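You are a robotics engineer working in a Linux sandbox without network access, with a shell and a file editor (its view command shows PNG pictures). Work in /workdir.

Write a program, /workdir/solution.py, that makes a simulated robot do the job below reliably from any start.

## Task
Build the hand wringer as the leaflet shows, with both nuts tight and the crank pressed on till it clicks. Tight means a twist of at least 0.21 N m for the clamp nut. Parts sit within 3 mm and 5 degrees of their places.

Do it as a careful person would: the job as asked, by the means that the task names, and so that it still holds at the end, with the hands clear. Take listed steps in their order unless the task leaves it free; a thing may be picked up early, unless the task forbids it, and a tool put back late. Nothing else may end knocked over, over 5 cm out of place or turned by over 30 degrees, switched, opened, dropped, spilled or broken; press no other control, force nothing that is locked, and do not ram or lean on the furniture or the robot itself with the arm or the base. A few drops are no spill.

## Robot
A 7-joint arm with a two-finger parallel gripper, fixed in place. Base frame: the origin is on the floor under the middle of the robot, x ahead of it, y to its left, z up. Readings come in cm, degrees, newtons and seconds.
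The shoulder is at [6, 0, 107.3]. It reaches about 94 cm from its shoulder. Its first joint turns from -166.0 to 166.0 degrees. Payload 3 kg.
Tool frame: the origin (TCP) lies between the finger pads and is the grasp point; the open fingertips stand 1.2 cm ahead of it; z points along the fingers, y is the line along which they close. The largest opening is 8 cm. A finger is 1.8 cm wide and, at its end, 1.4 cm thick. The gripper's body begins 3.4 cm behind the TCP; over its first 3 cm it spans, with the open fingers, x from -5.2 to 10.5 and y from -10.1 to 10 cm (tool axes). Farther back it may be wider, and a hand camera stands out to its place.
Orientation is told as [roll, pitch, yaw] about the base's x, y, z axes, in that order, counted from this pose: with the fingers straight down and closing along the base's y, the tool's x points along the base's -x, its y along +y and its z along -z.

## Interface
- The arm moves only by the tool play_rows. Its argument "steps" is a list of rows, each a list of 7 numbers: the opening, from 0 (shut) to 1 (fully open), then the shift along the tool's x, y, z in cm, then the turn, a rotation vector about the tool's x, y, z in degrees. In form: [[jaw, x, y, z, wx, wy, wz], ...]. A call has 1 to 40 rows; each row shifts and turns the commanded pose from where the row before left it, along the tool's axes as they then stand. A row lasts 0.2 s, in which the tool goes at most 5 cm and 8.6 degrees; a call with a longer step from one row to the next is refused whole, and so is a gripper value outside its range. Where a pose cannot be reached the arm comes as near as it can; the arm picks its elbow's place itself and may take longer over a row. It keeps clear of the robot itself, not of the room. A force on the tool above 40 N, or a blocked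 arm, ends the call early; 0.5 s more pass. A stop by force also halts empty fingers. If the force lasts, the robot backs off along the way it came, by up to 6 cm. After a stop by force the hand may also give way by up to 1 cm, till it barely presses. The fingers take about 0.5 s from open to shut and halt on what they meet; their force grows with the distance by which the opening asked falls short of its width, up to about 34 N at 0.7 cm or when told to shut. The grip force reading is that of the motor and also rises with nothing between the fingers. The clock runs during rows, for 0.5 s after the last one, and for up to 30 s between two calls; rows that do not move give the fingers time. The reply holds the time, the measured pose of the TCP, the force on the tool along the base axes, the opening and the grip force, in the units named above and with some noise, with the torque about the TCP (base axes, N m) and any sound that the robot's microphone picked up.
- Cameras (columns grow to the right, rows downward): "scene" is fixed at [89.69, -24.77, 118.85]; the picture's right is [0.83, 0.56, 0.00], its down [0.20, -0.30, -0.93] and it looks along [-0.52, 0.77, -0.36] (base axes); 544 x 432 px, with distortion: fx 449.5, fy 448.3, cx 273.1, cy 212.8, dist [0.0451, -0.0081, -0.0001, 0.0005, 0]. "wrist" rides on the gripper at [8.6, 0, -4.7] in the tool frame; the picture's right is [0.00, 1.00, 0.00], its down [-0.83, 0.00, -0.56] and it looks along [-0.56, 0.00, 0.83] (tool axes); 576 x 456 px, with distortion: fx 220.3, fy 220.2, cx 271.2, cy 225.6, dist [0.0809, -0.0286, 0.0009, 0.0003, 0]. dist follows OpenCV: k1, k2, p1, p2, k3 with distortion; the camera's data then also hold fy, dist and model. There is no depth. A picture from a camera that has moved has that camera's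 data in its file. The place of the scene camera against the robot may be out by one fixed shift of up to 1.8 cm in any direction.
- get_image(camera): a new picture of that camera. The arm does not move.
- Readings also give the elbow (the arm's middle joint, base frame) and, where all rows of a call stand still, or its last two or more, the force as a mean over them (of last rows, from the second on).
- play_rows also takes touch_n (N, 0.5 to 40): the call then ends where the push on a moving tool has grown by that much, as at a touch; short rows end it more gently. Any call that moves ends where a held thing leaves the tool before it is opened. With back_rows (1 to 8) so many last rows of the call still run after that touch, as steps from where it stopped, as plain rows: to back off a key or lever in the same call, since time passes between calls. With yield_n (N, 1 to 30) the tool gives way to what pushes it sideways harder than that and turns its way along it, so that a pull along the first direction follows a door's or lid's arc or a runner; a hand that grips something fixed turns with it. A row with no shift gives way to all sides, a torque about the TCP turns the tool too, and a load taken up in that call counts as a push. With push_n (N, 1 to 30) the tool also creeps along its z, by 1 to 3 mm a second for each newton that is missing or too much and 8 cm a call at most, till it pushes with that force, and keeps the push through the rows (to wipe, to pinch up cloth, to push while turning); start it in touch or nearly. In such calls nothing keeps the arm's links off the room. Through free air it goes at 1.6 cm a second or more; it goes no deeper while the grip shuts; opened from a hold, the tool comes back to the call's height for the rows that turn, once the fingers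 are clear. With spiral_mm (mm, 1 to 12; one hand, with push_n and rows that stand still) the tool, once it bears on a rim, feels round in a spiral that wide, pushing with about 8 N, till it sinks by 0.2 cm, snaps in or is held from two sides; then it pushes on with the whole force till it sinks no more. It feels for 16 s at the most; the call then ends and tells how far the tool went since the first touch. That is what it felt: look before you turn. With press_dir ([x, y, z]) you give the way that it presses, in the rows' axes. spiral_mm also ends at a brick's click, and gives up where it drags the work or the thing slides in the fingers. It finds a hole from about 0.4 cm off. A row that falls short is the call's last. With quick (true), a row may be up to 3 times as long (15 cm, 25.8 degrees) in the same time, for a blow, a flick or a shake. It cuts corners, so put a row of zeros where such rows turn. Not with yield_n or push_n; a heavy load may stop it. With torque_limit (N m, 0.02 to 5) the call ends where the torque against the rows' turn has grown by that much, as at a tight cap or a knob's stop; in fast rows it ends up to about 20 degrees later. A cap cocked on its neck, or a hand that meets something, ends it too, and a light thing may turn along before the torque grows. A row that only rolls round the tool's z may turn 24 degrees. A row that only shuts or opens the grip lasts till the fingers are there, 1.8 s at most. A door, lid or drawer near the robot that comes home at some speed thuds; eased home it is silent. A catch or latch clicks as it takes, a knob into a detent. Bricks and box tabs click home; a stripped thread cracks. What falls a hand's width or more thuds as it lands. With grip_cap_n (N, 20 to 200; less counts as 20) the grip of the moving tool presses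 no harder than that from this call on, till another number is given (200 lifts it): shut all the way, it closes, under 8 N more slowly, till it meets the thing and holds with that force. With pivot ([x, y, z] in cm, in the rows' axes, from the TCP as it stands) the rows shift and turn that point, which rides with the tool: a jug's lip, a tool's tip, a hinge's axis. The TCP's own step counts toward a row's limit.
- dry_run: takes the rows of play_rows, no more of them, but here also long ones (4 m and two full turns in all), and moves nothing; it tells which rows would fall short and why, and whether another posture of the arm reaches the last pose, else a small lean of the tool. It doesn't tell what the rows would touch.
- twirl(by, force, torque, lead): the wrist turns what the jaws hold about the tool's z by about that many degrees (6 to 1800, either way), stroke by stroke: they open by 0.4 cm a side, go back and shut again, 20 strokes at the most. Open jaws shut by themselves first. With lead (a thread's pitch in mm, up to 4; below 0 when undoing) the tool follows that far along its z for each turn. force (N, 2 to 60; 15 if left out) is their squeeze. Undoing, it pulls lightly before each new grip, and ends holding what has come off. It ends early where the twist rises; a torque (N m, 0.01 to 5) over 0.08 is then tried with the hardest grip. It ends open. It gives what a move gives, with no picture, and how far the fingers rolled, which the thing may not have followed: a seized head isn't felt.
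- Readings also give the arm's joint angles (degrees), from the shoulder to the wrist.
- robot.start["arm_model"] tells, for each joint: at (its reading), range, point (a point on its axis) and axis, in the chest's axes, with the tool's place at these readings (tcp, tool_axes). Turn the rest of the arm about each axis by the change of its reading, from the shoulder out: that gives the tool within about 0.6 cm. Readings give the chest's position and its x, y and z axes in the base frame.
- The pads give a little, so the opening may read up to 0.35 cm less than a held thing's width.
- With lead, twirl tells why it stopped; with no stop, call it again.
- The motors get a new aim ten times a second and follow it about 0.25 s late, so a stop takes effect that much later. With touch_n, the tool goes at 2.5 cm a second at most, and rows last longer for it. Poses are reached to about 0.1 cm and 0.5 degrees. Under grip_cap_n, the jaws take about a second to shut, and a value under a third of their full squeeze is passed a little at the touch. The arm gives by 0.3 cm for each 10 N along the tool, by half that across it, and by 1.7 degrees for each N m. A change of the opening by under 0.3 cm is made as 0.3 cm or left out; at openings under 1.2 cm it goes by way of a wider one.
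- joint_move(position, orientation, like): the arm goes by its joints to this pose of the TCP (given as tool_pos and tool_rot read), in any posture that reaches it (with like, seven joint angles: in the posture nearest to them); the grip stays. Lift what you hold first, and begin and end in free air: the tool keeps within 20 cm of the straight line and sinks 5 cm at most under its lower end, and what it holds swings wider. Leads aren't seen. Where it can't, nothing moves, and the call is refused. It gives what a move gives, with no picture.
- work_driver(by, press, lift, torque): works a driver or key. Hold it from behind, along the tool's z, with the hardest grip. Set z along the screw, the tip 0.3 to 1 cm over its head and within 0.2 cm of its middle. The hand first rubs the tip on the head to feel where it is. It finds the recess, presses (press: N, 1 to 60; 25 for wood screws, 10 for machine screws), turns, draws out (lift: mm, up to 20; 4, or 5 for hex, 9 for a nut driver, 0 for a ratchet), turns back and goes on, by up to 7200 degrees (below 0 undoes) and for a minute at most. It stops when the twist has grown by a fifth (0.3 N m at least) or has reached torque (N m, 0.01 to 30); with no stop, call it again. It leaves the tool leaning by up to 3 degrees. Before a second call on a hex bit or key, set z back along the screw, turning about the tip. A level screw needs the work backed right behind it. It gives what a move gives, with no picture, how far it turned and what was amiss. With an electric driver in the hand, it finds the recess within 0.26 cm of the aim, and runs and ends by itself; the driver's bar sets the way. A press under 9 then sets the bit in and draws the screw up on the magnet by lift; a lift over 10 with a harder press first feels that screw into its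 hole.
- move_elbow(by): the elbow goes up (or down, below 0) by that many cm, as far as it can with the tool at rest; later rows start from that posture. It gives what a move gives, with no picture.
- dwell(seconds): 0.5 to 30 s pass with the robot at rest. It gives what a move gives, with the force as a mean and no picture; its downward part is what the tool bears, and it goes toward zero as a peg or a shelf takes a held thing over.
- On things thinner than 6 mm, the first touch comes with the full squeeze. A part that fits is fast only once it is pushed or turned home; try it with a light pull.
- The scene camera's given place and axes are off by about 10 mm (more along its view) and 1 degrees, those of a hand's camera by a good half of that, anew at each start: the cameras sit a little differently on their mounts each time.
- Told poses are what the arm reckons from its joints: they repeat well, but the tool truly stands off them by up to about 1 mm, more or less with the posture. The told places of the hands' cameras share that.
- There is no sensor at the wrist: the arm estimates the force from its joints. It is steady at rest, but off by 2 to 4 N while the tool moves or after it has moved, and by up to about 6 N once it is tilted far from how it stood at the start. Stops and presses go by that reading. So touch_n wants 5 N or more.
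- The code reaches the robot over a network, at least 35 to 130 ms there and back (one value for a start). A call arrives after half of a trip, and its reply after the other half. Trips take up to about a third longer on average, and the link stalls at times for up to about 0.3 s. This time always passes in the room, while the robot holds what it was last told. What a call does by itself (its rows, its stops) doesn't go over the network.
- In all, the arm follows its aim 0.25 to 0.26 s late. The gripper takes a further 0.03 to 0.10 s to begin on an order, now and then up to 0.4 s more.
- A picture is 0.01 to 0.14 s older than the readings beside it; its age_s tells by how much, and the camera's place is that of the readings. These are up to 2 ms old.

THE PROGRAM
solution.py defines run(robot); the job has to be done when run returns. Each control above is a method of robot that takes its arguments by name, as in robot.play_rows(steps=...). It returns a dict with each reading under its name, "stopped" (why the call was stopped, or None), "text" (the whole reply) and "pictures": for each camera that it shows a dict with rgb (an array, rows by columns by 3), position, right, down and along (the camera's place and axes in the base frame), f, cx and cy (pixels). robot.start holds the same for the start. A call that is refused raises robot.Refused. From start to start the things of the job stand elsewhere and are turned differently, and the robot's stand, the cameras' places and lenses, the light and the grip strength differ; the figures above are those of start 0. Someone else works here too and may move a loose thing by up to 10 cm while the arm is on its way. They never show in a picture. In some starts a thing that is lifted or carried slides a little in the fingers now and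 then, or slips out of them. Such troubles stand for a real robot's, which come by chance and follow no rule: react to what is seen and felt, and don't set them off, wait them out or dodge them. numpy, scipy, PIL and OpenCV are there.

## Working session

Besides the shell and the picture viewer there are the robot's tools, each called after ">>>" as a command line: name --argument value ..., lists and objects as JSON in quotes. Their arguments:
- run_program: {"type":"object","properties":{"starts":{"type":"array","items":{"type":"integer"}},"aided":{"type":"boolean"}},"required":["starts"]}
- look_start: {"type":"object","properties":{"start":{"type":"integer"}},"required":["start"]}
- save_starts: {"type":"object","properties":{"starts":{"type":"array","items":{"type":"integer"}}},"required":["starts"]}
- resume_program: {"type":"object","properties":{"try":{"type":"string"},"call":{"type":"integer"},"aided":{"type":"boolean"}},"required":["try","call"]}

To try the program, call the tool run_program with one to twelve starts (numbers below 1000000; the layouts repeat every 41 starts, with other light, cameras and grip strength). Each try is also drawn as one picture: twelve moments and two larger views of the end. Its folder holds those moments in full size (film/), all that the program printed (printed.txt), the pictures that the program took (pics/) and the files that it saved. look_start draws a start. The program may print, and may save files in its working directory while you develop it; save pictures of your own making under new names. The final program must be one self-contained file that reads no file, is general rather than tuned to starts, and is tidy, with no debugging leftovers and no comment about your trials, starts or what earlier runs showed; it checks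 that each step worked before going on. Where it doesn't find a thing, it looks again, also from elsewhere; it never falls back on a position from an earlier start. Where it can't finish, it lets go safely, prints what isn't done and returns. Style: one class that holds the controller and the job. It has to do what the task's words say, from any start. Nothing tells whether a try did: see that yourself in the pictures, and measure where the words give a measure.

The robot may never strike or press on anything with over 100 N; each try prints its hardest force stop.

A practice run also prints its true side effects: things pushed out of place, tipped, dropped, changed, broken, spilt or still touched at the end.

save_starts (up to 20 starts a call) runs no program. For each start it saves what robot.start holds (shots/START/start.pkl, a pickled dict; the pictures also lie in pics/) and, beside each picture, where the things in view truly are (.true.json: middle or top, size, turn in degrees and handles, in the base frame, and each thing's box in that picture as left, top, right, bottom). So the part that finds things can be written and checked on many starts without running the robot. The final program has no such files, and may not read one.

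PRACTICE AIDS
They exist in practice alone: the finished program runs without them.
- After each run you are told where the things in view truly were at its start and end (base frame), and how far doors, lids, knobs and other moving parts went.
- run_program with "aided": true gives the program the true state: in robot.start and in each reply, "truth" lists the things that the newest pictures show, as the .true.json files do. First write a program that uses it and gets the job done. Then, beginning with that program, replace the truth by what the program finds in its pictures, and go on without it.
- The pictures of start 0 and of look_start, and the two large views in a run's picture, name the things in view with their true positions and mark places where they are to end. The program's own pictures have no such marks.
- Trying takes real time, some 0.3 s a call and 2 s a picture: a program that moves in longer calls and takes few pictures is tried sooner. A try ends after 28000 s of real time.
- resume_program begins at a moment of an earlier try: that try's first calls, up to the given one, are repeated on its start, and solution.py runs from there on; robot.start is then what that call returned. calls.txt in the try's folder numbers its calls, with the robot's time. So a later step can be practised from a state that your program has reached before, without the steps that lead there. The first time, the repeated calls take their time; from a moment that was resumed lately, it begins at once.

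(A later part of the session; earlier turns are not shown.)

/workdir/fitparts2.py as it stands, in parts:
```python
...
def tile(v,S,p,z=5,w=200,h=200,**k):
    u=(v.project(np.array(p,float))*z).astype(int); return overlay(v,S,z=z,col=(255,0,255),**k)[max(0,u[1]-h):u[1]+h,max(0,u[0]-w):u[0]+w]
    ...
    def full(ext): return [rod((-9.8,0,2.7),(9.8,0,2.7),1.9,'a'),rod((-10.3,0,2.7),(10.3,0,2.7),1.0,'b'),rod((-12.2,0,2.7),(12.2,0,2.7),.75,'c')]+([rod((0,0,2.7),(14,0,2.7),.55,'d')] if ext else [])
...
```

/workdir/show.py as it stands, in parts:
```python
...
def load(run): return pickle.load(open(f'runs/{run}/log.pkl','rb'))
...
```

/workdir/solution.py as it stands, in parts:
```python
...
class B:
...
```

```bash
mkdir -p /workdir/src; cd /workdir/src; cat > p0_geometry.py <<'E'
"""Builds the hand wringer of the leaflet. Lengths are in cm, angles in degrees."""
from collections import namedtuple
from itertools import product
from types import SimpleNamespace

import cv2
import numpy as np
from scipy.spatial.transform import Rotation


# ---------------------------------------------------------------- poses and solids

def pose(point=(0, 0, 0), axes=None):
    T = np.eye(4)
    T[:3, 3] = point
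    if axes is not None:
        T[:3, :3] = axes
    return T


def turn(vector):
    return cv2.Rodrigues(np.radians(np.asarray(vector, float)))[0]


def turn_of(axes):
    return Rotation.from_matrix(axes[:3, :3]).as_rotvec(degrees=True)


def shift(x=0, y=0, z=0):
    return pose((x, y, z))


def spin(x=0, y=0, z=0):
    return pose(axes=turn((x, y, z)))


def nudge(six):
    return pose(six[:3], turn(six[3:]))


def inverse(T):
    return pose(-T[:3, :3].T @ T[:3, 3], T[:3, :3].T)


def apply(T, points):
    return np.asarray(points, float) @ T[:3, :3].T + T[:3, 3]


def apart(A, B):
    """Distance and angle between two poses."""
    return np.linalg.norm(A[:3, 3] - B[:3, 3]), np.linalg.norm(turn_of(inverse(A) @ B))


def blend(A, B, share):
    axes = A[:3, :3] @ turn(share * turn_of(inverse(A) @ B))
    return pose(A[:3, 3] + share * (B[:3, 3] - A[:3, 3]), axes)


def unit(v):
    return v / (np.linalg.norm(v, axis=-1, keepdims=True) + 1e-12)


def bearing(v):
    return np.degrees(np.arctan2(v[1], v[0]))


def wrap(angle, low=-180):
    return (angle - low) % 360 + low


Solid = namedtuple("Solid", "round pose half paint")


def box(x, y, z, paint):
    spans = np.array([x, y, z], float)
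    return Solid(False, pose(spans.mean(1)), np.abs(spans[:, 1] - spans[:, 0]) / 2, paint)


def rod(a, b, radius, paint):
    a, b = np.array(a, float), np.array(b, float)
    z = unit(b - a)
    x = unit(np.cross((0, 1, 0) if abs(z[1]) < 0.9 else (1, 0, 0), z))
    half = np.array([radius, radius, np.linalg.norm(b - a) / 2])
    return Solid(True, pose((a + b) / 2, np.c_[x, np.cross(z, x), z]), half, paint)


def placed(T, solids):
    return [s._replace(pose=T @ s.pose) for s in solids]


def skin(solids, gap):
    """Points about `gap` apart on the surfaces of the solids."""
    clouds = []
    for s in solids:
        ticks = [np.linspace(-h, h, int(np.ceil(2 * h / gap)) + 1) for h in s.half]
        if s.round:
            a = np.linspace(0, 2 * np.pi, max(8, int(6.3 * s.half[0] / gap)), endpoint=False)
            rings = [(s.half[0], z) for z in ticks[2]]
            rings += [(s.half[0] / 2, z) for z in ticks[2][[0, -1]]]
            points = np.vstack([np.c_[r * np.cos(a), r * np.sin(a), z + 0 * a] for r, z in rings])
        else:
            points = np.stack(np.meshgrid(*ticks), -1).reshape(-1, 3)
            points = points[(np.abs(points) > s.half - 1e-6).any(1)]
        clouds.append(apply(s.pose, points))
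    return np.vstack(clouds)


def depth_outside(solid, points):
    """Signed distance of each point from the solid."""
    p = np.abs((points - solid.pose[:3, 3]) @ solid.pose[:3, :3])
    if solid.round:
        d = np.c_[np.hypot(p[:, 0], p[:, 1]), p[:, 2]] - solid.half[1:]
    else:
        d = p - solid.half
    return np.linalg.norm(np.maximum(d, 0), axis=1) + np.minimum(d.max(1), 0)


def cast(solids, eye, rays):
    """For each ray the index of the first solid that it meets (-1: none), and the distance."""
    reach, first = np.full(len(rays), np.inf), np.full(len(rays), -1)
    for i, s in enumerate(solids):
        p = (eye - s.pose[:3, 3]) @ s.pose[:3, :3]
        d = rays @ s.pose[:3, :3]
        d[np.abs(d) < 1e-9] = 1e-9
        a, b = (-s.half - p) / d, (s.half - p) / d
        enter, leave = np.minimum(a, b).max(1), np.maximum(a, b).min(1)
        if s.round:
            aa, bb = (d[:, :2] ** 2).sum(1), d[:, :2] @ p[:2]
            root = np.sqrt(np.maximum(bb * bb - aa * (p[:2] @ p[:2] - s.half[0] ** 2), 0))
            enter, leave = np.maximum(enter, (-bb - root) / aa), np.minimum(leave, (root - bb) / aa)
        hit = (enter < leave) & (enter > 0) & (enter < reach)
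        reach[hit], first[hit] = enter[hit], i
    return first, reach


def outline(solid, eye, gap):
    """Points and tangents of the outline that the solid shows to the eye."""
    e, h = (eye - solid.pose[:3, 3]) @ solid.pose[:3, :3], solid.half
    points, tangents, lines = [np.zeros((0, 3))], [np.zeros((0, 3))], []
    if solid.round:
        r, away = h[0], np.hypot(e[0], e[1])
        if away > r:
            for a in np.arctan2(e[1], e[0]) + np.array([1, -1]) * np.arccos(r / away):
                lines.append((np.array([r * np.cos(a), r * np.sin(a), 0]), 2))
        a = np.linspace(0, 2 * np.pi, max(8, int(6.3 * r / gap)), endpoint=False)
        c, s = np.cos(a), np.sin(a)
        for end in (1, -1):
            rim = (c * e[0] + s * e[1] > r) != (end * e[2] > h[2])
            points.append(np.c_[r * c, r * s, end * h[2] + 0 * a][rim])
            tangents.append(np.c_[-s, c, 0 * a][rim])
    else:
        bevel = 0 if solid.paint == "pad" else min(0.08, h.min())
        for k, u, v in product(range(3), (1, -1), (1, -1)):
            i, j = (k + 1) % 3, (k + 2) % 3
            if (u * e[i] > h[i]) != (v * e[j] > h[j]):
                middle, out = np.zeros(3), np.zeros(3)
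                middle[[i, j]] = u * (h[i] - bevel), v * (h[j] - bevel)
                out[[i, j]] = middle[j] - e[j], e[i] - middle[i]
                lines.append((middle + bevel * unit(out) * np.sign(out[i] * u + out[j] * v), k))
    for middle, k in lines:
        n = max(1, int(2 * h[k] / gap))
        along = np.eye(3)[k]
        points.append(middle + np.outer((np.arange(n) * 2 + 1) / n - 1, along * h[k]))
        tangents.append(np.tile(along, (n, 1)))
    return apply(solid.pose, np.vstack(points)), np.vstack(tangents) @ solid.pose[:3, :3].T


E
cat > p1_models.py <<'E'
# ---------------------------------------------------------------- the kit and the hand
# The frame's axes: x along the rollers toward the crank, y toward the studs, z up from the table.

TABLE = 74.0
CHEEK, POST_TOP, SLOT_FOOT = 11.0, 17.2, 5.3
STUD_Y, STUD_TOP = 2.1, 19.8
SIDES = (1, -1)


def block(height, paint):
    flanges = [box((0.6 * k, 0.95 * k), (-1.5, 1.5), (0, height), paint) for k in SIDES]
    return flanges + [box((-0.7, 0.7), (-0.75, 0.75), (0, height), paint)]


def roller(paint):
    steps = ((9.8, 1.9, paint), (10.3, 1.0, "steel"), (12.2, 0.75, "steel"))
    return [rod((-x, 0, 0), (x, 0, 0), r, p) for x, r, p in steps]


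FRAME = [box((-13, 13), (-5.5, 5.5), (0, 1), "green")]
FRAME += placed(shift(z=3) @ spin(x=28), [box((-10.5, 10.5), (-3.7, 3.7), (-0.1, 0.1), "steel")])
for side in SIDES:
    FRAME += placed(shift(x=side * CHEEK), [
        box((-0.49, 0.49), (-3.39, -0.87), (1, POST_TOP), "green"),
        box((-0.49, 0.49), (0.87, 3.39), (1, POST_TOP), "green"),
        box((-0.49, 0.49), (-3.2, 3.2), (1, SLOT_FOOT), "green"),
        rod((0, STUD_Y, POST_TOP), (0, STUD_Y, STUD_TOP), 0.3, "steel")])

SHAPES = {
    "bronze block": block(2.2, "bronze"),
    "drive roller": roller("cream") + [rod((12, 0, 0), (14, 0, 0), 0.58, "steel")],
    "top roller": roller("blue"),
    "pressure block": block(1.8, "red") + [rod((0, 0, 1), (0, 0, 2.8), 0.45, "red")],
    "spring": [rod((0, 0, 0), (0, 0, 2.4), 0.75, "wire")],
    "beam": [box((-12.5, 12.5), (-2.3, 2.3), (0, 1.2), "wood")],
    "nut": [rod((0, 0, 0), (0, 0, 1.6), 1.48, "black")],
    "crank": [rod((0, 0, 0), (2.2, 0, 0), 1.02, "green"),
              box((1.68, 2.18), (0, 6.35), (-0.75, 0.75), "green"),
              rod((2.4, 5.6, 0), (6.45, 5.6, 0), 1.02, "red")],
}
BEAM_HOLES = np.array([(k * CHEEK, 1.1, 1.2) for k in SIDES])

DOWN = np.diag([-1.0, 1.0, -1.0])
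CAMERA = pose((8.59, 0, -4.7), turn((0, -34.18, 0)) @ turn((0, 0, 90)))
PALM = [box((-3.2, 3.2), (-10.3, 10.3), (-10.5, -3.4), "hand"),
        box((-5.3, -3), (-2.6, 2.6), (-10, -3.4), "hand"),
        box((7.6, 11.2), (-1.5, 1.5), (-7.6, -3.8), "hand"),
        box((3, 9), (-0.7, 0.7), (-11, -5.5), "hand"),
        box((-3.2, 3.2), (-10.6, 10.6), (-14, -10), "hand"),
        rod((0, 0, -10), (0, 0, -12), 4.8, "hand"),
        rod((0, 0, -11.5), (0, 0, -20), 6.5, "hand")]


def fingers(width):
    solids = []
    for k in SIDES:
        solids += placed(shift(y=k * width / 2), [
            box((-0.88, 0.88), (0, 0.85 * k), (-0.45, 1.15), "pad"),
            box((-0.88, 0.88), (0.85 * k, 1.45 * k), (-0.45, 1.15), "hand"),
            box((-1.0, 1.0), (0.75 * k, 2.0 * k), (-1.4, -0.45), "hand"),
            box((-1.1, 1.1), (1.0 * k, 2.7 * k), (-3.4, -1.4), "hand")])
    return solids


E
cat > p2_pictures.py <<'E'
# ---------------------------------------------------------------- pictures

def through_lens(view, xy):
    k1, k2, p1, p2, k3 = view.dist
    x, y = xy[..., 0], xy[..., 1]
    r = x * x + y * y
    gain = 1 + r * (k1 + r * (k2 + r * k3))
    return np.stack([x * gain + 2 * p1 * x * y + p2 * (r + 2 * x * x),
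                     y * gain + p1 * (r + 2 * y * y) + 2 * p2 * x * y], -1)


def project(view, points, camera=None):
    camera = view.pose if camera is None else camera
    q = (np.asarray(points, float) - camera[:3, 3]) @ camera[:3, :3]
    xy = q[..., :2] / np.maximum(q[..., 2:], 1e-3)
    outside = (xy ** 2).sum(-1, keepdims=True) > 2.6
    return np.where(outside, 9 * unit(xy), through_lens(view, xy)) * view.focal + view.centre


def rays_at(view, pixels):
    seen = (np.asarray(pixels, float) - view.centre) / view.focal
    xy = seen.copy()
    for _ in range(7):
        xy = np.clip(xy + seen - through_lens(view, xy), -1.4, 1.4)
    return unit(np.concatenate([xy, np.ones_like(xy[..., :1])], -1) @ view.pose[:3, :3].T)


def on_level(view, pixels, height):
    """Where the pixels' rays meet the level plane at that height."""
    rays, eye = rays_at(view, pixels), view.pose[:3, 3]
    return eye + rays * (height - eye[2]) / np.minimum(rays[..., 2:], -1e-3)


def in_picture(view, pixels, margin=5):
    size = np.array(view.rgb.shape[1::-1])
    return ((pixels > margin) & (pixels < size - 1 - margin)).all(-1)


def sample(image, pixels):
    """The image's values at fractional pixels; 0 outside it."""
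    flat = np.clip(pixels.reshape(-1, 2), -9, 9999).astype(np.float32)
    grid = np.vstack([flat, np.zeros((-len(flat) % 512 or 512, 2), np.float32)]).reshape(-1, 512, 2)
    values = cv2.remap(image, grid, None, cv2.INTER_LINEAR)
    return values.reshape(-1, *image.shape[2:])[:len(flat)].reshape(pixels.shape[:-1] + image.shape[2:])


def ramp(x, zero, one):
    return np.clip((x - zero) / (one - zero), 0, 1)


def tones(rgb):
    """Logarithms of red over green, of green over blue and of the brightness."""
    r, g, b = np.moveaxis(cv2.GaussianBlur(rgb, (0, 0), 0.7) + 6, -1, 0)
    return np.dstack([np.log(r / g), np.log(g / b), np.log((r + g + b) / 3)])


def likeness(view, paint):
    """How much each pixel looks like the paint, from 0 to 1; tones count from the table's."""
    if paint not in view.masks:
        rg, gb, light = np.moveaxis(tones(view.rgb) - view.table, -1, 0)
        if paint == "green":
            mask = ramp(rg, -0.14, -0.32) * ramp(gb, -0.3, -0.18)
        elif paint == "red":
            mask = ramp(rg - 0.5 * gb, 0.3, 0.6)
        elif paint == "blue":
            mask = ramp(gb, -0.22, -0.4) * ramp(rg, -0.12, -0.25)
        elif paint == "bronze":
            mask = ramp(gb + 0.5 * rg + 0.12 * np.minimum(light, 0), 0.12, 0.36) * ramp(rg - gb, 0.3, 0.1)
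        elif paint in ("black", "pad"):
            mask = ramp(light, -0.5, -0.85) * ramp(np.abs(rg + 0.05), 0.25, 0.15) * ramp(np.abs(gb + 0.12), 0.32, 0.2)
        view.masks[paint] = mask.astype(np.float32)
    return view.masks[paint]


def visible_outline(view, solids, others, paints):
    """Outline points of the solids that nothing hides, their pixels, normals and paints."""
    eye = view.pose[:3, 3]
    points, tangents, owners = [], [], []
    for i, s in enumerate(solids):
        if s.paint in paints:
            p, t = outline(s, eye, 3 * np.linalg.norm(s.pose[:3, 3] - eye) / view.focal[0])
            shown = in_picture(view, project(view, p), 7)
            points.append(p[shown]), tangents.append(t[shown]), owners.append(np.full(shown.sum(), i))
    points, tangents, owners = np.vstack(points), np.vstack(tangents), np.concatenate(owners)
    pixels = project(view, points)
    normals = unit(project(view, points + 0.01 * tangents) - pixels)[:, ::-1] * (1, -1)
    middles = np.array([s.pose[:3, 3] for s in solids])[owners]
    outward = pixels - project(view, points + 0.02 * (middles - points))
    normals *= np.sign((outward * normals).sum(1))[:, None]
    everything = list(solids) + list(others)
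    names = np.array([s.paint for s in everything] + [""])
    probes = np.vstack([pixels + step * normals for step in (-1.5, 1.0, 2.5)])
    first, reach = (a.reshape(3, -1) for a in cast(everything, eye, rays_at(view, probes)))
    behind = reach[1:] > np.linalg.norm(points - eye, axis=1) - 0.3
    free = (first[0] == owners) & (behind & (names[first[1:]] != names[owners])).all(0)
    return points[free], pixels[free], normals[free], names[owners[free]]


def find_edges(view, paint, pixels, normals, reach):
    """Where the paint ends along each normal, to a fraction of a pixel, and whether it does."""
    steps = np.arange(-reach - 3, reach + 3.01, 0.5)
    line = pixels[:, None] + steps[None, :, None] * normals[:, None]
    band = np.stack([line + k * (normals[:, ::-1] * (1, -1))[:, None] for k in (-1, 0, 1)])
    alike, colours = sample(likeness(view, paint), band).mean(0), sample(view.rgb, band).mean(0)
    k, rows = np.arange(6, len(steps) - 6), np.arange(len(pixels))
    drop = sum(alike[:, k - d] - alike[:, k + d] for d in (2, 3, 4)) / 3
    best = (drop * (1 - 0.3 * (steps[k] / reach) ** 2)).argmax(1)
    found, at = drop[rows, best] > 0.45, k[best]
    for _ in range(2):
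        window = colours[rows[:, None], at[:, None] + np.arange(-4, 5)]
        change = window[:, 0] - window[:, -1]
        contrast = (change ** 2).sum(1) + 1e-6
        share = np.clip(((window - window[:, -1:]) * change[:, None]).sum(2) / contrast[:, None], 0, 1)
        offset = steps[at] - 2.25 + share.sum(1) / 2
        at = np.clip(np.rint((offset - steps[0]) * 2).astype(int), 4, len(steps) - 5)
    edges = pixels + offset[:, None] * normals
    return edges, found & (contrast > 15 ** 2) & in_picture(view, edges, 3)


def match_outline(view, solids, others, paints, reach):
    """Model points, their edges in the picture with normals, and how many were looked for."""
    points, pixels, normals, names = visible_outline(view, solids, others, paints)
    found = np.zeros(len(points), bool)
    for paint in set(names):
        m = names == paint
        pixels[m], found[m] = find_edges(view, paint, pixels[m], normals[m], reach)
    return points[found], pixels[found], normals[found], len(points)


def solve(misfit, start, sigma, scale):
    """Robust least squares on pixel errors, with parameters that lie about `sigma` from zero."""
    x, sigma = np.array(start, float), np.asarray(sigma, float)
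    for _ in range(2):
        error = misfit(x)
        slopes = np.stack([(misfit(x + 1e-3 * e) - error) / 1e-3 for e in np.eye(len(x))], 1)
        change = np.zeros(len(x))
        for width in scale * np.array([3, 2, 1.3, 1, 1]):
            weights = 1 / (1 + ((error + slopes @ change) / width) ** 2) / (2 * scale) ** 2
            normal = slopes.T @ (slopes * weights[:, None]) + np.diag(sigma ** -2)
            change = -np.linalg.solve(normal, slopes.T @ (error * weights) + x / sigma ** 2)
        x += change
    return x


E
cat > p3_control.py <<'E'
class Trouble(Exception):
    """A step did not work out."""


class WringerJob:
    """The controller and the job."""

    def __init__(self, robot):
        self.robot = robot
        self.arm = robot.start["arm_model"]
        self.chest = np.array(robot.start["chest position"], float)
        self.shoulder = self.chest + self.arm["point"][0]
        self.jaw = 8.0
        self.mount = np.eye(4)
        self.table_tone = None
        self.frame = None
        self.table = TABLE
        self.leaflet = None
        self.parts = []
        self.held = None
        self.read(robot.start)

    # ------------------------------------------------------------ the arm

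    def read(self, reply):
        axes = Rotation.from_euler("xyz", reply["tool_rot"], degrees=True).as_matrix() @ DOWN
        self.reply, self.tool, self.width = reply, pose(reply["tool_pos"], axes), reply["width"]
        return reply

    def forward(self, joints):
        """The tool's pose, and a point and the axis of each joint, at these joint angles."""
        T, points, axes = pose(self.chest), [], []
        for q, at, point, axis in zip(joints, self.arm["at"], self.arm["point"], self.arm["axis"]):
            axis = unit(np.array(axis))
            points.append(apply(T, point)), axes.append(T[:3, :3] @ axis)
            R = turn(axis * (q - at))
            T = T @ pose(point - R @ point, R)
        return T @ pose(self.arm["tcp"], np.array(self.arm["tool_axes"]).T), np.array(points), np.array(axes)

    def polar(self, T):
        """A pose as bearing from the shoulder, radius, height, lean (two angles) and twist."""
        way = T[:3, 3] - self.shoulder
        R = turn((0, 0, -bearing(way))) @ T[:3, :3] @ DOWN
        lean = unit(np.cross((0, 0, 1), R[:, 2])) * np.degrees(np.arccos(np.clip(R[2, 2], -1, 1)))
        twist = wrap(turn_of(turn(-lean) @ R)[2], -135)
        return np.array([bearing(way), np.hypot(way[0], way[1]), T[2, 3], lean[0], lean[1], twist])

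    def from_polar(self, c):
        local = pose((c[1], 0, c[2]), turn((c[3], c[4], 0)) @ turn((0, 0, c[5])) @ DOWN)
        return shift(*self.shoulder[:2]) @ spin(z=c[0]) @ local

    def posture(self, T):
        """Joint angles with the elbow on top that reach the pose well within the limits, or None."""
        c = self.polar(T)
        q = np.array([c[0], c[1] - 35, 0, 170 - 1.1 * c[1], 0, 60, -c[5]])
        for _ in range(25):
            tool, points, axes = self.forward(q)
            error = np.r_[T[:3, 3] - tool[:3, 3], 0.4 * turn_of(T @ inverse(tool))]
            if np.linalg.norm(error) < 0.05:
                low, high = np.array(self.arm["range"]).T
                return q if (q > low + 9).all() and (q < high - 9).all() and q[3] > 42 else None
            slopes = np.vstack([np.radians(np.cross(axes, tool[:3, 3] - points)).T, 0.4 * axes.T])
            slopes[:, 2] = 0
            change = np.linalg.solve(slopes.T @ slopes + 1e-4 * np.eye(7), slopes.T @ error)
            q += change * min(1, 25 / np.abs(change).max())
        return None

    def play(self, poses, **options):
        """Runs one row per pose; tells why the arm stopped early, or None."""
        rows, before = [], self.tool
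        for T in poses:
            step = inverse(before) @ T
            rows.append([float(v) for v in (self.jaw / 8, *step[:3, 3], *turn_of(step))])
            before = T
        for i in range(0, len(rows), 40):
            if self.read(self.robot.play_rows(steps=rows[i:i + 40], **options))["stopped"]:
                return self.reply["stopped"]
        return None

    def paced(self, path, speed):
        """Rows' poses along a path of close poses: at most `speed` cm a row, easing in and out."""
        steps = [apart(a, b) for a, b in zip(path, path[1:])]
        marks = np.r_[0, np.cumsum([max(d / speed, a / min(8, 3 * speed), 1e-6) for d, a in steps])]
        n = int(np.ceil(marks[-1])) + (2 if marks[-1] > 1.5 else 0)
        weights = np.minimum(1, np.minimum(np.arange(n) + 0.5, n - 0.5 - np.arange(n)) / 2)
        at = np.interp(np.cumsum(weights) / weights.sum() * marks[-1], marks, np.arange(len(path)))
        index = np.minimum(at.astype(int), len(path) - 2)
        return [blend(path[i], path[i + 1], a - i) for i, a in zip(index, at)]

    def line(self, goal, speed=1.5, **options):
        return self.play(self.paced([self.tool, goal], speed), **options)

    def settle(self, goal, within=0.03, degrees=0.2):
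        """Takes out what is left between the tool and the goal."""
        for _ in range(4):
            distance, angle = apart(self.tool, goal)
            if distance < within and angle < degrees:
                break
            if self.line(goal, 1.0):
                raise Trouble(self.reply["stopped"])

    def set_jaw(self, opening, rows=2):
        self.jaw = float(np.clip(opening, 0, 8))
        self.play([self.tool] * rows)

    def swing(self, start, goal):
        """Poses from start to goal round the shoulder, the wrist turning the way that it can."""
        a, b = self.polar(start), self.polar(goal)
        n = 2 + int(max(apart(start, goal)[0] / 3, np.abs(b - a)[3:].max() / 8))
        return [self.from_polar(c) for c in np.linspace(a, b, n)]

    def fly(self, goal):
        """Moves high above everything."""
        if self.play(self.paced(self.swing(self.tool, goal), 4.5)):
            raise Trouble(self.reply["stopped"])

    # ------------------------------------------------------------ seeing

    def view_of(self, picture, wrist):
        axes = Rotation.from_matrix(np.c_[picture["right"], picture["down"], picture["along"]])
        told = pose(picture["position"], axes.as_matrix())
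        view = SimpleNamespace(
            rgb=picture["rgb"].astype(np.float32), told=told, pose=told, masks={}, hand=[], wrist=wrist,
            focal=np.array([picture["f"], picture.get("fy", picture["f"])]),
            centre=np.array([picture["cx"], picture["cy"]]),
            dist=np.array(picture.get("dist", np.zeros(5)), float), table=self.table_tone)
        if wrist:
            view.tool, view.width, view.pose = told @ inverse(CAMERA), self.width, told @ self.mount
            view.hand = placed(view.tool, fingers(self.width) + PALM[:1])
        if not wrist or view.table is None:
            view.table = np.float32([0.06, 0.15, np.percentile(tones(view.rgb)[..., 2], 60)])
        return view

    def look(self, camera="wrist"):
        return self.view_of(self.robot.get_image(camera=camera)["pictures"][camera], camera == "wrist")

    def sight(self, target, heading, dip, distance):
        """The tool's pose from which the hand camera looks at the target."""
        camera = spin(z=heading) @ spin(y=dip) @ pose((-distance, 0, 0), [[0, 0, 1], [1, 0, 0], [0, 1, 0]])
        return pose(target) @ camera @ inverse(CAMERA)

    def look_from_above(self, target, heading, dip, distance):
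        """A picture from high up, as nearly from there as the arm reaches."""
        out = bearing(target - self.shoulder)
        for share in np.linspace(0, 1, 8):
            way = heading + share * wrap(out - heading)
            T = self.sight(target, way, dip - 30 * share, distance + 16 * share)
            T[2, 3] = max(T[2, 3], self.table + 30)
            if self.posture(T) is not None:
                self.fly(T)
                return self.look()
        return None

    def fit(self, solids, T, views, sigma, reaches, others=(), paints=None):
        """Moves the model's pose T till its outline lies on the pictures' edges.

        Gives the pose and the share of the visible outline that then fits."""
        paints = paints or {s.paint for s in solids} - {"steel"}
        x = np.zeros(6)
        for reach in reaches:
            now, seen = T @ nudge(x), []
            for view in views:
                points, *rest = match_outline(view, placed(now, solids), [*others, *view.hand], paints, reach)
                seen.append((view, apply(inverse(now), points), *rest))

            def misfit(six):
                moved = T @ nudge(six)
                return np.concatenate([((project(view, apply(moved, points)) - edges) * normals).sum(1)
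                                       for view, points, edges, normals, _ in seen])

            x = solve(misfit, x, sigma, max(0.35, reach / 6))
        return T @ nudge(x), (np.abs(misfit(x)) < 1).sum() / (sum(s[-1] for s in seen) + 5)

    def spot_frame(self, view):
        """The frame's rough pose from the green in one picture, and how well that fits."""
        green = likeness(view, "green")
        marks = [(k * CHEEK, y, z) for k in SIDES for y in (-2.1, 2.1) for z in np.arange(3, 17, 1.5)]
        marks += [(x, y, 1) for x in np.arange(-12, 13, 2.0) for y in (-4.8, 4.8)]
        marks = np.array(marks)
        count, labels, stats, _ = cv2.connectedComponentsWithStats((green > 0.5).astype(np.uint8))
        best, best_score = None, 0
        for label in 1 + np.argsort(-stats[1:, cv2.CC_STAT_AREA])[:4]:
            if stats[label, cv2.CC_STAT_AREA] < 150:
                break
            pixels = np.argwhere(labels == label)[::5, ::-1]
            guess = np.r_[np.median(on_level(view, pixels, self.table + 4), 0)[:2], 0]
            if not 20 < np.linalg.norm(guess[:2] - self.shoulder[:2]) < 110:
                continue
            for blur, span, gap, fan, angle in ((4, 16, 2, 90, 10), (2, 3, 0.75, 10, 2.5)):
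                soft = cv2.GaussianBlur(green, (0, 0), blur)
                ticks = np.arange(-span, span + 0.1, gap)
                spots = np.array([(guess[0] + x, guess[1] + y, self.table) for x in ticks for y in ticks])
                yaws = guess[2] + np.arange(-fan, fan, angle)
                scores = np.array([np.sqrt(sample(soft, project(view, spots[:, None] + apply(spin(z=yaw), marks))))
                                   .mean(1) for yaw in yaws])
                i, j = np.unravel_index(scores.argmax(), scores.shape)
                guess = np.r_[spots[j, :2], yaws[i]]
            if scores.max() > best_score:
                away = bearing(guess[:2] - self.shoulder[:2])
                yaw = away + wrap(2 * (guess[2] + 90 - away)) / 2 - 90
                best, best_score = shift(guess[0], guess[1], self.table) @ spin(z=yaw), scores.max()
        return best, best_score

    def find_frame(self):
        """Finds the frame with the hand camera; the scene camera tells where to look first."""
        self.fly(shift(z=max(0, self.table + 36 - self.tool[2, 3])) @ self.tool)
        guess, score = self.spot_frame(self.view_of(self.robot.start["pictures"]["scene"], False))
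        targets = [guess[:3, 3]] if score > 0.6 else []
        targets += [apply(shift(*self.shoulder[:2], self.table) @ spin(z=a), (60, 0, 0))
                    for a in (0, 40, 80, 120, -40, -80, -120)]
        for target in targets:
            for _ in range(2):
                view = self.look_from_above(target, bearing(target - self.shoulder), 68, 44)
                guess, score = self.spot_frame(view) if view else (None, 0)
                if score < 0.5:
                    break
                guess, quality = self.fit(FRAME, guess, [view], (3, 3, 1, 1, 1, 8), (10, 6, 4, 2))
                if quality > 0.5:
                    self.frame = guess
                    ring = [(x, y, 0) for x in np.arange(-30, 31, 1.5) for y in np.arange(-18, 16, 1.5)]
                    pixels = project(view, apply(guess, ring))
                    seen = sample(tones(view.rgb), pixels[in_picture(view, pixels)])
                    self.table_tone = view.table = np.median(seen[seen[:, 2] > np.median(seen[:, 2]) - 0.15], 0)
                    view.masks.clear()
                    return view
                target = guess[:3, 3]
        raise Trouble("the frame was not found")

    def calibrate(self, views):
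        """Finds the frame's pose and how the hand camera really sits, from views all round."""
        start, x = self.frame, np.zeros(12)
        start = shift(*start[:2, 3], self.table) @ spin(z=bearing(start[:3, 0]))
        for reach in (12, 8, 5, 3, 2, 2):
            seen = []
            for view in views:
                view.pose = view.told @ nudge(x[6:])
                now = start @ nudge(x[:6])
                points, *rest = match_outline(view, placed(now, FRAME), view.hand, {"green"}, reach)
                seen.append((view, apply(inverse(now), points), *rest))

            def misfit(z):
                frame, mount = start @ nudge(z[:6]), nudge(z[6:])
                return np.concatenate([
                    ((project(view, apply(frame, points), view.told @ mount) - edges) * normals).sum(1)
                    for view, points, edges, normals, _ in seen])

            x = solve(misfit, x, (3, 3, 0.3, 0.01, 0.01, 5, 0.6, 0.6, 0.6, 1, 1, 1), max(0.35, reach / 6))
        self.frame, self.mount = start @ nudge(x[:6]), nudge(x[6:])
        self.table = self.frame[2, 3]
        for view in views:
            view.pose = view.told @ self.mount
        return (np.abs(misfit(x)) < 1).sum() / sum(s[-1] for s in seen)

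    def survey_views(self):
        rear = bearing(self.frame[:3, 1])
        plan = (((-3, 0, 6), -65, 62, 32), ((-32, -2, 0), -15, 75, 40), ((0, 6, 4), 0, 85, 33),
                ((22, -4, 0), 10, 75, 38), ((3, 0, 6), 75, 62, 32))
        views = [self.look_from_above(apply(self.frame, spot), rear + heading, dip, distance)
                 for spot, heading, dip, distance in plan]
        return [view for view in views if view]

E
cat > dev.py <<'E'

import pickle, time
class Logged:
    def __init__(s, robot):
        s._r=robot; s.start=robot.start; s.Refused=robot.Refused; s.pics=[]; s.n=0; s.last=robot.start; s.verbose=False
    def __getattr__(s,name):
        f=getattr(s._r,name)
        def call(**kw):
            r=f(**kw); s.n+=1
            if name=='get_image':
                s.pics.append(dict(n=s.n,cam=kw['camera'],pictures=r['pictures'],width=s.last['width'],truth=r.get('truth'),name=getattr(s,'tag','')))
            elif 'tool_pos' in r:
                s.last=r
                extra=[l for l in r['text'].split('\n') if l.split(':')[0] not in ('clock','tool_pos','tool_rot','ft_force','wrist_torque','width','grip_force','joint angles','elbow','chest position','chest axes',"joints allow a turn about the tool's z of")]
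                if s.verbose or extra:
                    print('  #%d %s'%(s.n,name),{k:(len(v) if k=='steps' else v) for k,v in kw.items()},'t',r['clock'],'p',r['tool_pos'],r['tool_rot'],'F',r['ft_force'],'M',r['wrist_torque'],'w',r['width'],r['grip_force'],'q',[round(q) for q in r['joint angles']],*extra)
            return r
        return call
def six(T): return np.r_[T[:3,3],turn_of(T)].round(3)
np.set_printoptions(suppress=True,linewidth=160)
E
cat > e_survey.py <<'E'
def run(robot):
    r=Logged(robot); j=WringerJob(r); t=time.time()
    try:
        v=j.find_frame(); print('frame0',six(j.frame),len(r.pics))
        views=[v]+j.survey_views()
        q=j.calibrate(views); print('frame',six(j.frame),'mount',six(j.mount),'q %.2f'%q,len(views),j.table_tone,r.last['joint angles'])
    finally:
        pickle.dump(dict(pics=r.pics,start={k:v for k,v in robot.start.items()},frame=j.frame,mount=j.mount,tone=j.table_tone),open('log.pkl','wb'))
E
cat > ../mk.sh <<'E'
#!/bin/bash
cd /workdir/src; cat p*.py dev.py "$@" > ../solution.py; cat p*.py > ../core.py; python3 -m py_compile ../solution.py
E
chmod +x ../mk.sh; ../mk.sh e_survey.py; cd ..; python3 - <<'E'
from core import *
import pickle,time,json
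class R: pass
for s in range(41):
    r=R(); r.start=pickle.load(open(f'shots/{s}/start.pkl','rb')); j=WringerJob(r); t=time.time()
    g,sc=j.spot_frame(j.view_of(r.start['pictures']['scene'],False))
    tr=[x for x in json.load(open(f'shots/{s}/pics/000_scene.true.json'))['things'] if x['name']=='drive roller'][0]
    print(s,'%.2f'%sc, None if g is None else (g[:2,3].round(),round(bearing(g[:3,0])),apply(inverse(g),tr['centre']).round()),'%.1fs'%(time.time()-t), end=' | ' if s%2==0 else '\n')
print(np.round(j.posture(j.tool)),r.start['joint angles'], apart(j.from_polar(j.polar(j.tool)),j.tool), apart(j.view_of(r.start['pictures']['wrist'],True).tool,j.tool))
E
```

```text
0 0.90 (array([46., 54.]), -45, array([ -2., -13.,   3.])) 0.1s | 1 0.84 (array([46., 51.]), -45, array([  1., -10.,   3.])) 0.3s
2 0.85 (array([32., 56.]), -45, array([  2., -14.,   3.])) 0.2s | 3 0.96 (array([59., 12.]), -90, array([  5., -10.,   3.])) 0.3s
4 0.90 (array([76., 15.]), -90, array([  7., -13.,   3.])) 0.1s | 5 0.93 (array([33., 48.]), -45, array([  5., -16.,   3.])) 0.2s
6 0.82 (array([37., 39.]), -45, array([  1., -11.,   3.])) 0.2s | 7 0.94 (array([34., 49.]), -45, array([  6., -14.,   3.])) 0.3s
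8 0.85 (array([41., 49.]), -45, array([  1., -16.,   3.])) 0.1s | 9 0.93 (array([35., 55.]), -45, array([  1., -14.,   3.])) 0.2s
10 0.76 (array([41., 52.]), -45, array([  9., -11.,   3.])) 0.1s | 11 0.93 (array([57., 31.]), -92, array([  4., -12.,   3.])) 0.2s
12 0.87 (array([62.,  7.]), -90, array([  3., -13.,   3.])) 0.2s | 13 0.81 (array([57.,  6.]), -88, array([  6., -16.,   3.])) 0.1s
14 0.89 (array([41., 58.]), -45, array([ -0., -12.,   3.])) 0.1s | 15 0.82 (array([40., 52.]), -45, array([ -4., -14.,   3.])) 0.1s
16 0.88 (array([34., 54.]), -45, array([ -7., -13.,   3.])) 0.2s | 17 0.82 (array([41., 57.]), -45, array([  2., -15.,   3.])) 0.1s
18 0.90 (array([74.,  1.]), -90, array([  3., -11.,   3.])) 0.2s | 19 0.87 (array([ 47., -30.]), -135, array([ -3., -12.,   3.])) 0.3s
20 0.91 (array([24., 56.]), -45, array([  4., -13.,   3.])) 0.2s | 21 0.86 (array([28., 50.]), -45, array([ -0., -13.,   3.])) 0.2s
22 0.86 (array([50., 36.]), -45, array([ -2., -12.,   3.])) 0.2s | 23 0.80 (array([50., 36.]), -48, array([ -4., -13.,   3.])) 0.2s
24 0.83 (array([36., 54.]), -45, array([-12.,  -8.,   3.])) 0.2s | 25 0.93 (array([67.,  9.]), -92, array([  3., -13.,   3.])) 0.3s
26 0.81 (array([ 54., -41.]), -132, array([ -1., -16.,   3.])) 0.3s | 27 0.84 (array([62.,  5.]), -88, array([  1., -16.,   3.])) 0.1s
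28 0.83 (array([68.,  7.]), -88, array([  1., -17.,   3.])) 0.2s | 29 0.78 (array([70.,  9.]), -90, array([ -0., -12.,   3.])) 0.2s
30 0.84 (array([53., 35.]), -45, array([  3., -14.,   3.])) 0.2s | 31 0.86 (array([44., 55.]), -45, array([ -2., -14.,   3.])) 0.2s
32 0.83 (array([46., 49.]), -45, array([  2., -16.,   3.])) 0.1s | 33 0.90 (array([67., 13.]), -90, array([  6., -14.,   3.])) 0.2s
34 0.85 (array([61., 10.]), -90, array([ -4., -14.,   3.])) 0.1s | 35 0.88 (array([42., 47.]), -45, array([-12., -15.,   3.])) 0.2s
36 0.80 (array([35., 53.]), -45, array([  4., -14.,   3.])) 0.2s | 37 0.74 (array([66., 14.]), -85, array([  1., -17.,   3.])) 0.2s
38 0.93 (array([ 50., -41.]), -135, array([  0., -14.,   3.])) 0.2s | 39 0.84 (array([22., 65.]), 2, array([  7., -20.,   3.])) 0.1s
40 0.81 (array([ 56., -45.]), -135, array([  4., -15.,   3.])) 0.1s | [-37. -36.   0. 153.   0.  63. -37.] [-30.9, -36.0, -5.4, 152.8, -3.6, 63.1, -33.6] (np.float64(0.0), np.float64(1.3364002440584211e-14)) (np.float64(0.03537472886184134), np.float64(0.0851185453542816))
```

>>> run_program --starts '[0,3,4,19]' --aided true

```text
start 0: the program crashed; ended at 17 s after 13 calls; force stops 0; side effects: none; picture: runs/008_start0/film.png
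truly, at the start (base frame, cm): drive roller middle [35.8, 46.6, 76.7], turned -127.0 degrees; top roller middle [31.2, 42.1, 76.7], turned -127.0 degrees; bronze block middle [12.5, 55.7, 75.1], turned -146.0 degrees; pressure block middle [41.9, 70.9, 75.4], turned -85.0 degrees; pressure spring middle [60.1, 56.8, 75.2], turned 84.0 degrees; bronze block middle [47.9, 26.3, 75.1], turned -133.0 degrees; pressure block middle [55.3, 37.6, 75.4], turned 175.0 degrees; pressure spring middle [63.1, 42.2, 75.2], turned 177.0 degrees; wringer beam middle [11.9, 77.3, 74.6], turned -164.0 degrees; clamp nut middle [64.5, 50.3, 74.8], turned -39.0 degrees; clamp nut middle [70.5, 20.6, 74.8], turned 65.0 degrees; wringer crank middle [32.3, 68.0, 75.0], turned 34.0 degrees
truly, at the end (base frame, cm): drive roller middle [35.8, 46.6, 76.7], turned -127.0 degrees; top roller middle [31.2, 42.1, 76.7], turned -127.0 degrees; bronze block middle [12.5, 55.7, 75.1], turned -146.0 degrees; pressure block middle [41.9, 70.9, 75.4], turned -85.0 degrees; pressure spring middle [60.1, 56.8, 75.2], turned 84.0 degrees; bronze block middle [47.9, 26.3, 75.1], turned -133.0 degrees; pressure block middle [55.3, 37.6, 75.4], turned 175.0 degrees; pressure spring middle [63.1, 42.2, 75.2], turned 177.0 degrees; wringer beam middle [11.9, 77.3, 74.6], turned -164.0 degrees; clamp nut middle [64.5, 50.3, 74.8], turned -39.0 degrees; clamp nut middle [70.5, 20.6, 74.8], turned 65.0 degrees; wringer crank middle [32.3, 68.0, 75.0], turned 34.0 degrees; roller rest middle [33.0, 44.5, 74.7], turned -37.0 degrees; wringer leaflet middle [63.8, 76.0, 87.3], turned -35.0 degrees
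  #1 play_rows {'steps': 1} t 0.8 p [34.76, 14.84, 110.31] [-0.1, 0.0, 0.0] F [0.0, 0.0, 0.0] M [0.0, 0.0, 0.0] w 7.99 0.1 q [25, -43, 2, 152, 1, 70, 26] mean force: [0.0, 0.0, 0.0]
frame0 [ 45.7    53.157  73.596  -0.081  -0.292 -44.554] 1
frame [ 45.991  52.896  73.912  -0.004  -0.    -45.152] mount [-0.396  0.198 -0.262  0.178 -0.006  0.657] q 0.90 6 [0.07497585 0.16097696 5.399887  ] [24.1, 20.2, 25.5, 97.8, -15.8, 67.0, -65.6]
Traceback (most recent call last):
  File "solution.py", line 664, in run
    pickle.dump(dict(pics=r.pics,start={k:v for k,v in robot.start.items()},frame=j.frame,mount=j.mount,tone=j.table_tone),open('log.pkl','wb'))
    ~~~~~~~~~~~^^^^^^^^^^^^^^^^^^^^^^^^^^^^^^^^^^^^^^^^^^^^^^^^^^^^^^^^^^^^^^^^^^^^^^^^^^^^^^^^^^^^^^^^^^^^^^^^^^^^^^^^^^^^^^^^^^^^^^^^^^^^^^^^^
AttributeError: Can't get local object 'Logged.__getattr__.<locals>.call'

start 3: the program crashed; ended at 18 s after 13 calls; force stops 0; side effects: none; picture: runs/008_start3/film.png
truly, at the start (base frame, cm): drive roller middle [49.3, 7.0, 76.7], turned 175.0 degrees; top roller middle [43.0, 8.5, 76.7], turned 175.0 degrees; bronze block middle [36.4, 30.3, 75.1], turned -159.0 degrees; pressure block middle [50.3, 26.0, 75.4], turned 16.0 degrees; pressure spring middle [72.7, 17.7, 75.2], turned -72.0 degrees; bronze block middle [41.0, -8.3, 75.1], turned -14.0 degrees; pressure block middle [58.6, -12.8, 75.4], turned 154.0 degrees; pressure spring middle [57.9, -7.4, 75.2], turned 55.0 degrees; wringer beam middle [45.8, 43.9, 74.6], turned 80.0 degrees; clamp nut middle [72.0, 6.7, 74.8], turned 95.0 degrees; clamp nut middle [70.3, 1.0, 74.8], turned 142.0 degrees; wringer crank middle [67.5, 32.5, 75.0], turned -32.0 degrees; roller rest middle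 [46.0, 8.2, 74.7], turned -95.0 degrees; wringer leaflet middle [87.3, 8.8, 87.3], turned -84.0 degrees
truly, at the end (base frame, cm): drive roller middle [49.3, 7.0, 76.7], turned 175.0 degrees; top roller middle [43.0, 8.5, 76.7], turned 175.0 degrees; bronze block middle [36.4, 30.3, 75.1], turned -159.0 degrees; pressure block middle [50.3, 26.0, 75.4], turned 16.0 degrees; pressure spring middle [72.7, 17.7, 75.2], turned -72.0 degrees; bronze block middle [41.0, -8.3, 75.1], turned -14.0 degrees; pressure block middle [58.6, -12.8, 75.4], turned 154.0 degrees; pressure spring middle [57.9, -7.4, 75.2], turned 55.0 degrees; wringer beam middle [45.8, 43.9, 74.6], turned 80.0 degrees; clamp nut middle [72.0, 6.7, 74.8], turned 95.0 degrees; clamp nut middle [70.3, 1.0, 74.8], turned 142.0 degrees; wringer crank middle [67.5, 32.5, 75.0], turned -32.0 degrees; roller rest middle [46.0, 8.2, 74.7], turned -95.0 degrees; wringer leaflet middle [87.3, 8.8, 87.3], turned -84.0 degrees
frame0 [ 60.065   9.87   74.633   0.501  -0.606 -89.957] 1
frame [ 60.064   9.981  74.169  -0.      0.002 -90.005] mount [-0.094  0.41   0.441  0.743  0.264  0.149] q 0.95 6 [0.0445746  0.19815311 5.210124  ] [-10.1, -1.6, 11.9, 124.9, -6.4, 58.8, -70.1]
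Traceback (most recent call last):
  File "solution.py", line 664, in run
    pickle.dump(dict(pics=r.pics,start={k:v for k,v in robot.start.items()},frame=j.frame,mount=j.mount,tone=j.table_tone),open('log.pkl','wb'))
    ~~~~~~~~~~~^^^^^^^^^^^^^^^^^^^^^^^^^^^^^^^^^^^^^^^^^^^^^^^^^^^^^^^^^^^^^^^^^^^^^^^^^^^^^^^^^^^^^^^^^^^^^^^^^^^^^^^^^^^^^^^^^^^^^^^^^^^^^^^^^
AttributeError: Can't get local object 'Logged.__getattr__.<locals>.call'

start 4: the program crashed; ended at 18 s after 13 calls; force stops 0; side effects: none; picture: runs/008_start4/film.png
truly, at the start (base frame, cm): drive roller middle [62.4, 8.0, 76.7], turned 169.0 degrees; top roller middle [56.2, 10.0, 76.7], turned 169.0 degrees; bronze block middle [69.5, 33.2, 75.1], turned 116.0 degrees; pressure block middle [55.7, 39.9, 75.4], turned 16.0 degrees; pressure spring middle [80.1, -5.6, 75.2], turned -109.0 degrees; bronze block middle [54.9, -8.2, 75.1], turned -162.0 degrees; pressure block middle [56.2, -13.3, 75.4], turned -60.0 degrees; pressure spring middle [70.8, -3.2, 75.2], turned 164.0 degrees; wringer beam middle [74.1, 46.6, 74.6], turned -172.0 degrees; clamp nut middle [85.8, -6.9, 74.8], turned -56.0 degrees; clamp nut middle [87.9, 19.6, 74.8], turned -79.0 degrees; wringer crank middle [83.5, 32.5, 75.0], turned -32.0 degrees
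truly, at the end (base frame, cm): drive roller middle [62.4, 8.0, 76.7], turned 169.0 degrees; top roller middle [56.2, 10.0, 76.7], turned 169.0 degrees; bronze block middle [69.5, 33.2, 75.1], turned 116.0 degrees; pressure block middle [55.7, 39.9, 75.4], turned 16.0 degrees; pressure spring middle [80.1, -5.6, 75.2], turned -109.0 degrees; bronze block middle [54.9, -8.2, 75.1], turned -162.0 degrees; pressure block middle [56.2, -13.3, 75.4], turned -60.0 degrees; pressure spring middle [70.8, -3.2, 75.2], turned 164.0 degrees; wringer beam middle [74.1, 46.6, 74.6], turned -172.0 degrees; clamp nut middle [85.8, -6.9, 74.8], turned -56.0 degrees; clamp nut middle [87.9, 19.6, 74.8], turned -79.0 degrees; wringer crank middle [83.5, 32.5, 75.0], turned -32.0 degrees; roller rest middle [59.2, 9.5, 74.7], turned -101.0 degrees; wringer leaflet middle [103.5, 22.3, 87.3], turned -94.0 degrees
  #1 play_rows {'steps': 1} t 0.8 p [37.86, 40.28, 111.07] [0.0, 0.0, 0.0] F [0.2, -0.1, 0.0] M [0.02, 0.06, -0.02] w 8.01 0.0 q [52, -7, 0, 121, 0, 66, 52] mean force: [0.06, -0.06, -0.09]
frame0 [ 75.056  14.777  74.016  -0.388  -0.591 -89.77 ] 1
frame [ 74.97   14.973  73.929  -0.003   0.002 -90.08 ] mount [-0.148  0.055  0.042  0.236  0.435  0.514] q 0.91 6 [0.08436717 0.17859815 5.3705134 ] [12.6, 25.4, -8.2, 88.0, -2.7, 69.2, -69.6]
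Traceback (most recent call last):
  File "solution.py", line 664, in run
    pickle.dump(dict(pics=r.pics,start={k:v for k,v in robot.start.items()},frame=j.frame,mount=j.mount,tone=j.table_tone),open('log.pkl','wb'))
    ~~~~~~~~~~~^^^^^^^^^^^^^^^^^^^^^^^^^^^^^^^^^^^^^^^^^^^^^^^^^^^^^^^^^^^^^^^^^^^^^^^^^^^^^^^^^^^^^^^^^^^^^^^^^^^^^^^^^^^^^^^^^^^^^^^^^^^^^^^^^
AttributeError: Can't get local object 'Logged.__getattr__.<locals>.call'

start 19: the program crashed; ended at 17 s after 13 calls; force stops 0; side effects: none; picture: runs/008_start19/film.png
truly, at the start (base frame, cm): drive roller middle [40.8, -19.3, 76.7], turned 115.0 degrees; top roller middle [38.9, -13.1, 76.7], turned 115.0 degrees; bronze block middle [64.4, -28.4, 75.1], turned -32.0 degrees; pressure block middle [57.1, -4.8, 75.4], turned -9.0 degrees; pressure spring middle [32.2, -53.3, 75.2], turned -41.0 degrees; bronze block middle [17.7, -36.5, 75.1], turned -171.0 degrees; pressure block middle [44.8, -43.8, 75.4], turned -128.0 degrees; pressure spring middle [48.0, -47.0, 75.2], turned -8.0 degrees; wringer beam middle [78.5, -6.7, 74.6], turned 138.0 degrees; clamp nut middle [26.1, -32.4, 74.8], turned 99.0 degrees; clamp nut middle [27.6, -44.4, 74.8], turned 69.0 degrees; wringer crank middle [68.3, -18.7, 75.0], turned -49.0 degrees
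truly, at the end (base frame, cm): drive roller middle [40.8, -19.3, 76.7], turned 115.0 degrees; top roller middle [38.9, -13.1, 76.7], turned 115.0 degrees; bronze block middle [64.4, -28.4, 75.1], turned -32.0 degrees; pressure block middle [57.1, -4.8, 75.4], turned -9.0 degrees; pressure spring middle [32.2, -53.3, 75.2], turned -41.0 degrees; bronze block middle [17.7, -36.5, 75.1], turned -171.0 degrees; pressure block middle [44.8, -43.8, 75.4], turned -128.0 degrees; pressure spring middle [48.0, -47.0, 75.2], turned -8.0 degrees; wringer beam middle [78.5, -6.7, 74.6], turned 138.0 degrees; clamp nut middle [26.1, -32.4, 74.8], turned 99.0 degrees; clamp nut middle [27.6, -44.4, 74.8], turned 69.0 degrees; wringer crank middle [68.3, -18.7, 75.0], turned -49.0 degrees; wringer leaflet middle [56.8, -59.5, 87.3], turned -138.0 degrees; roller rest middle [40.2, -15.9, 74.7], turned -155.0 degrees
  #1 play_rows {'steps': 1} t 0.8 p [35.58, -33.02, 115.91] [0.1, 0.0, 0.0] F [0.0, 0.0, 0.0] M [0.0, 0.0, 0.0] w 8.0 0.0 q [0, -29, -40, 127, -19, 76, -32] mean force: [0.0, 0.0, -0.01]
frame0 [  45.241  -32.287   73.507   -0.947   -0.098 -135.286] 1
frame [  46.004  -31.811   74.028    0.001    0.001 -134.955] mount [ 0.203  0.362 -0.342 -0.115  0.871 -0.01 ] q 0.93 6 [0.12393291 0.16644052 5.1029234 ] [-20.0, -7.8, -27.9, 130.9, -11.4, 58.2, -70.9]
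Traceback (most recent call last):
  File "solution.py", line 664, in run
    pickle.dump(dict(pics=r.pics,start={k:v for k,v in robot.start.items()},frame=j.frame,mount=j.mount,tone=j.table_tone),open('log.pkl','wb'))
    ~~~~~~~~~~~^^^^^^^^^^^^^^^^^^^^^^^^^^^^^^^^^^^^^^^^^^^^^^^^^^^^^^^^^^^^^^^^^^^^^^^^^^^^^^^^^^^^^^^^^^^^^^^^^^^^^^^^^^^^^^^^^^^^^^^^^^^^^^^^^
AttributeError: Can't get local object 'Logged.__getattr__.<locals>.call'
```

```bash
cd /workdir; sed -i "s/s.verbose=False$/s.verbose=False; s.tag=''/; s/name=getattr(s,'tag','')/name=s.tag/; s/'elbow','chest position'/'elbow','mean force','chest position'/" src/dev.py; sed -i "s/; print('frame0',six(j.frame),len(r.pics))//; s/,j.table_tone,r.last\['joint angles'\])/)/" src/e_survey.py; ./mk.sh e_survey.py
```

```text
(no output)
```

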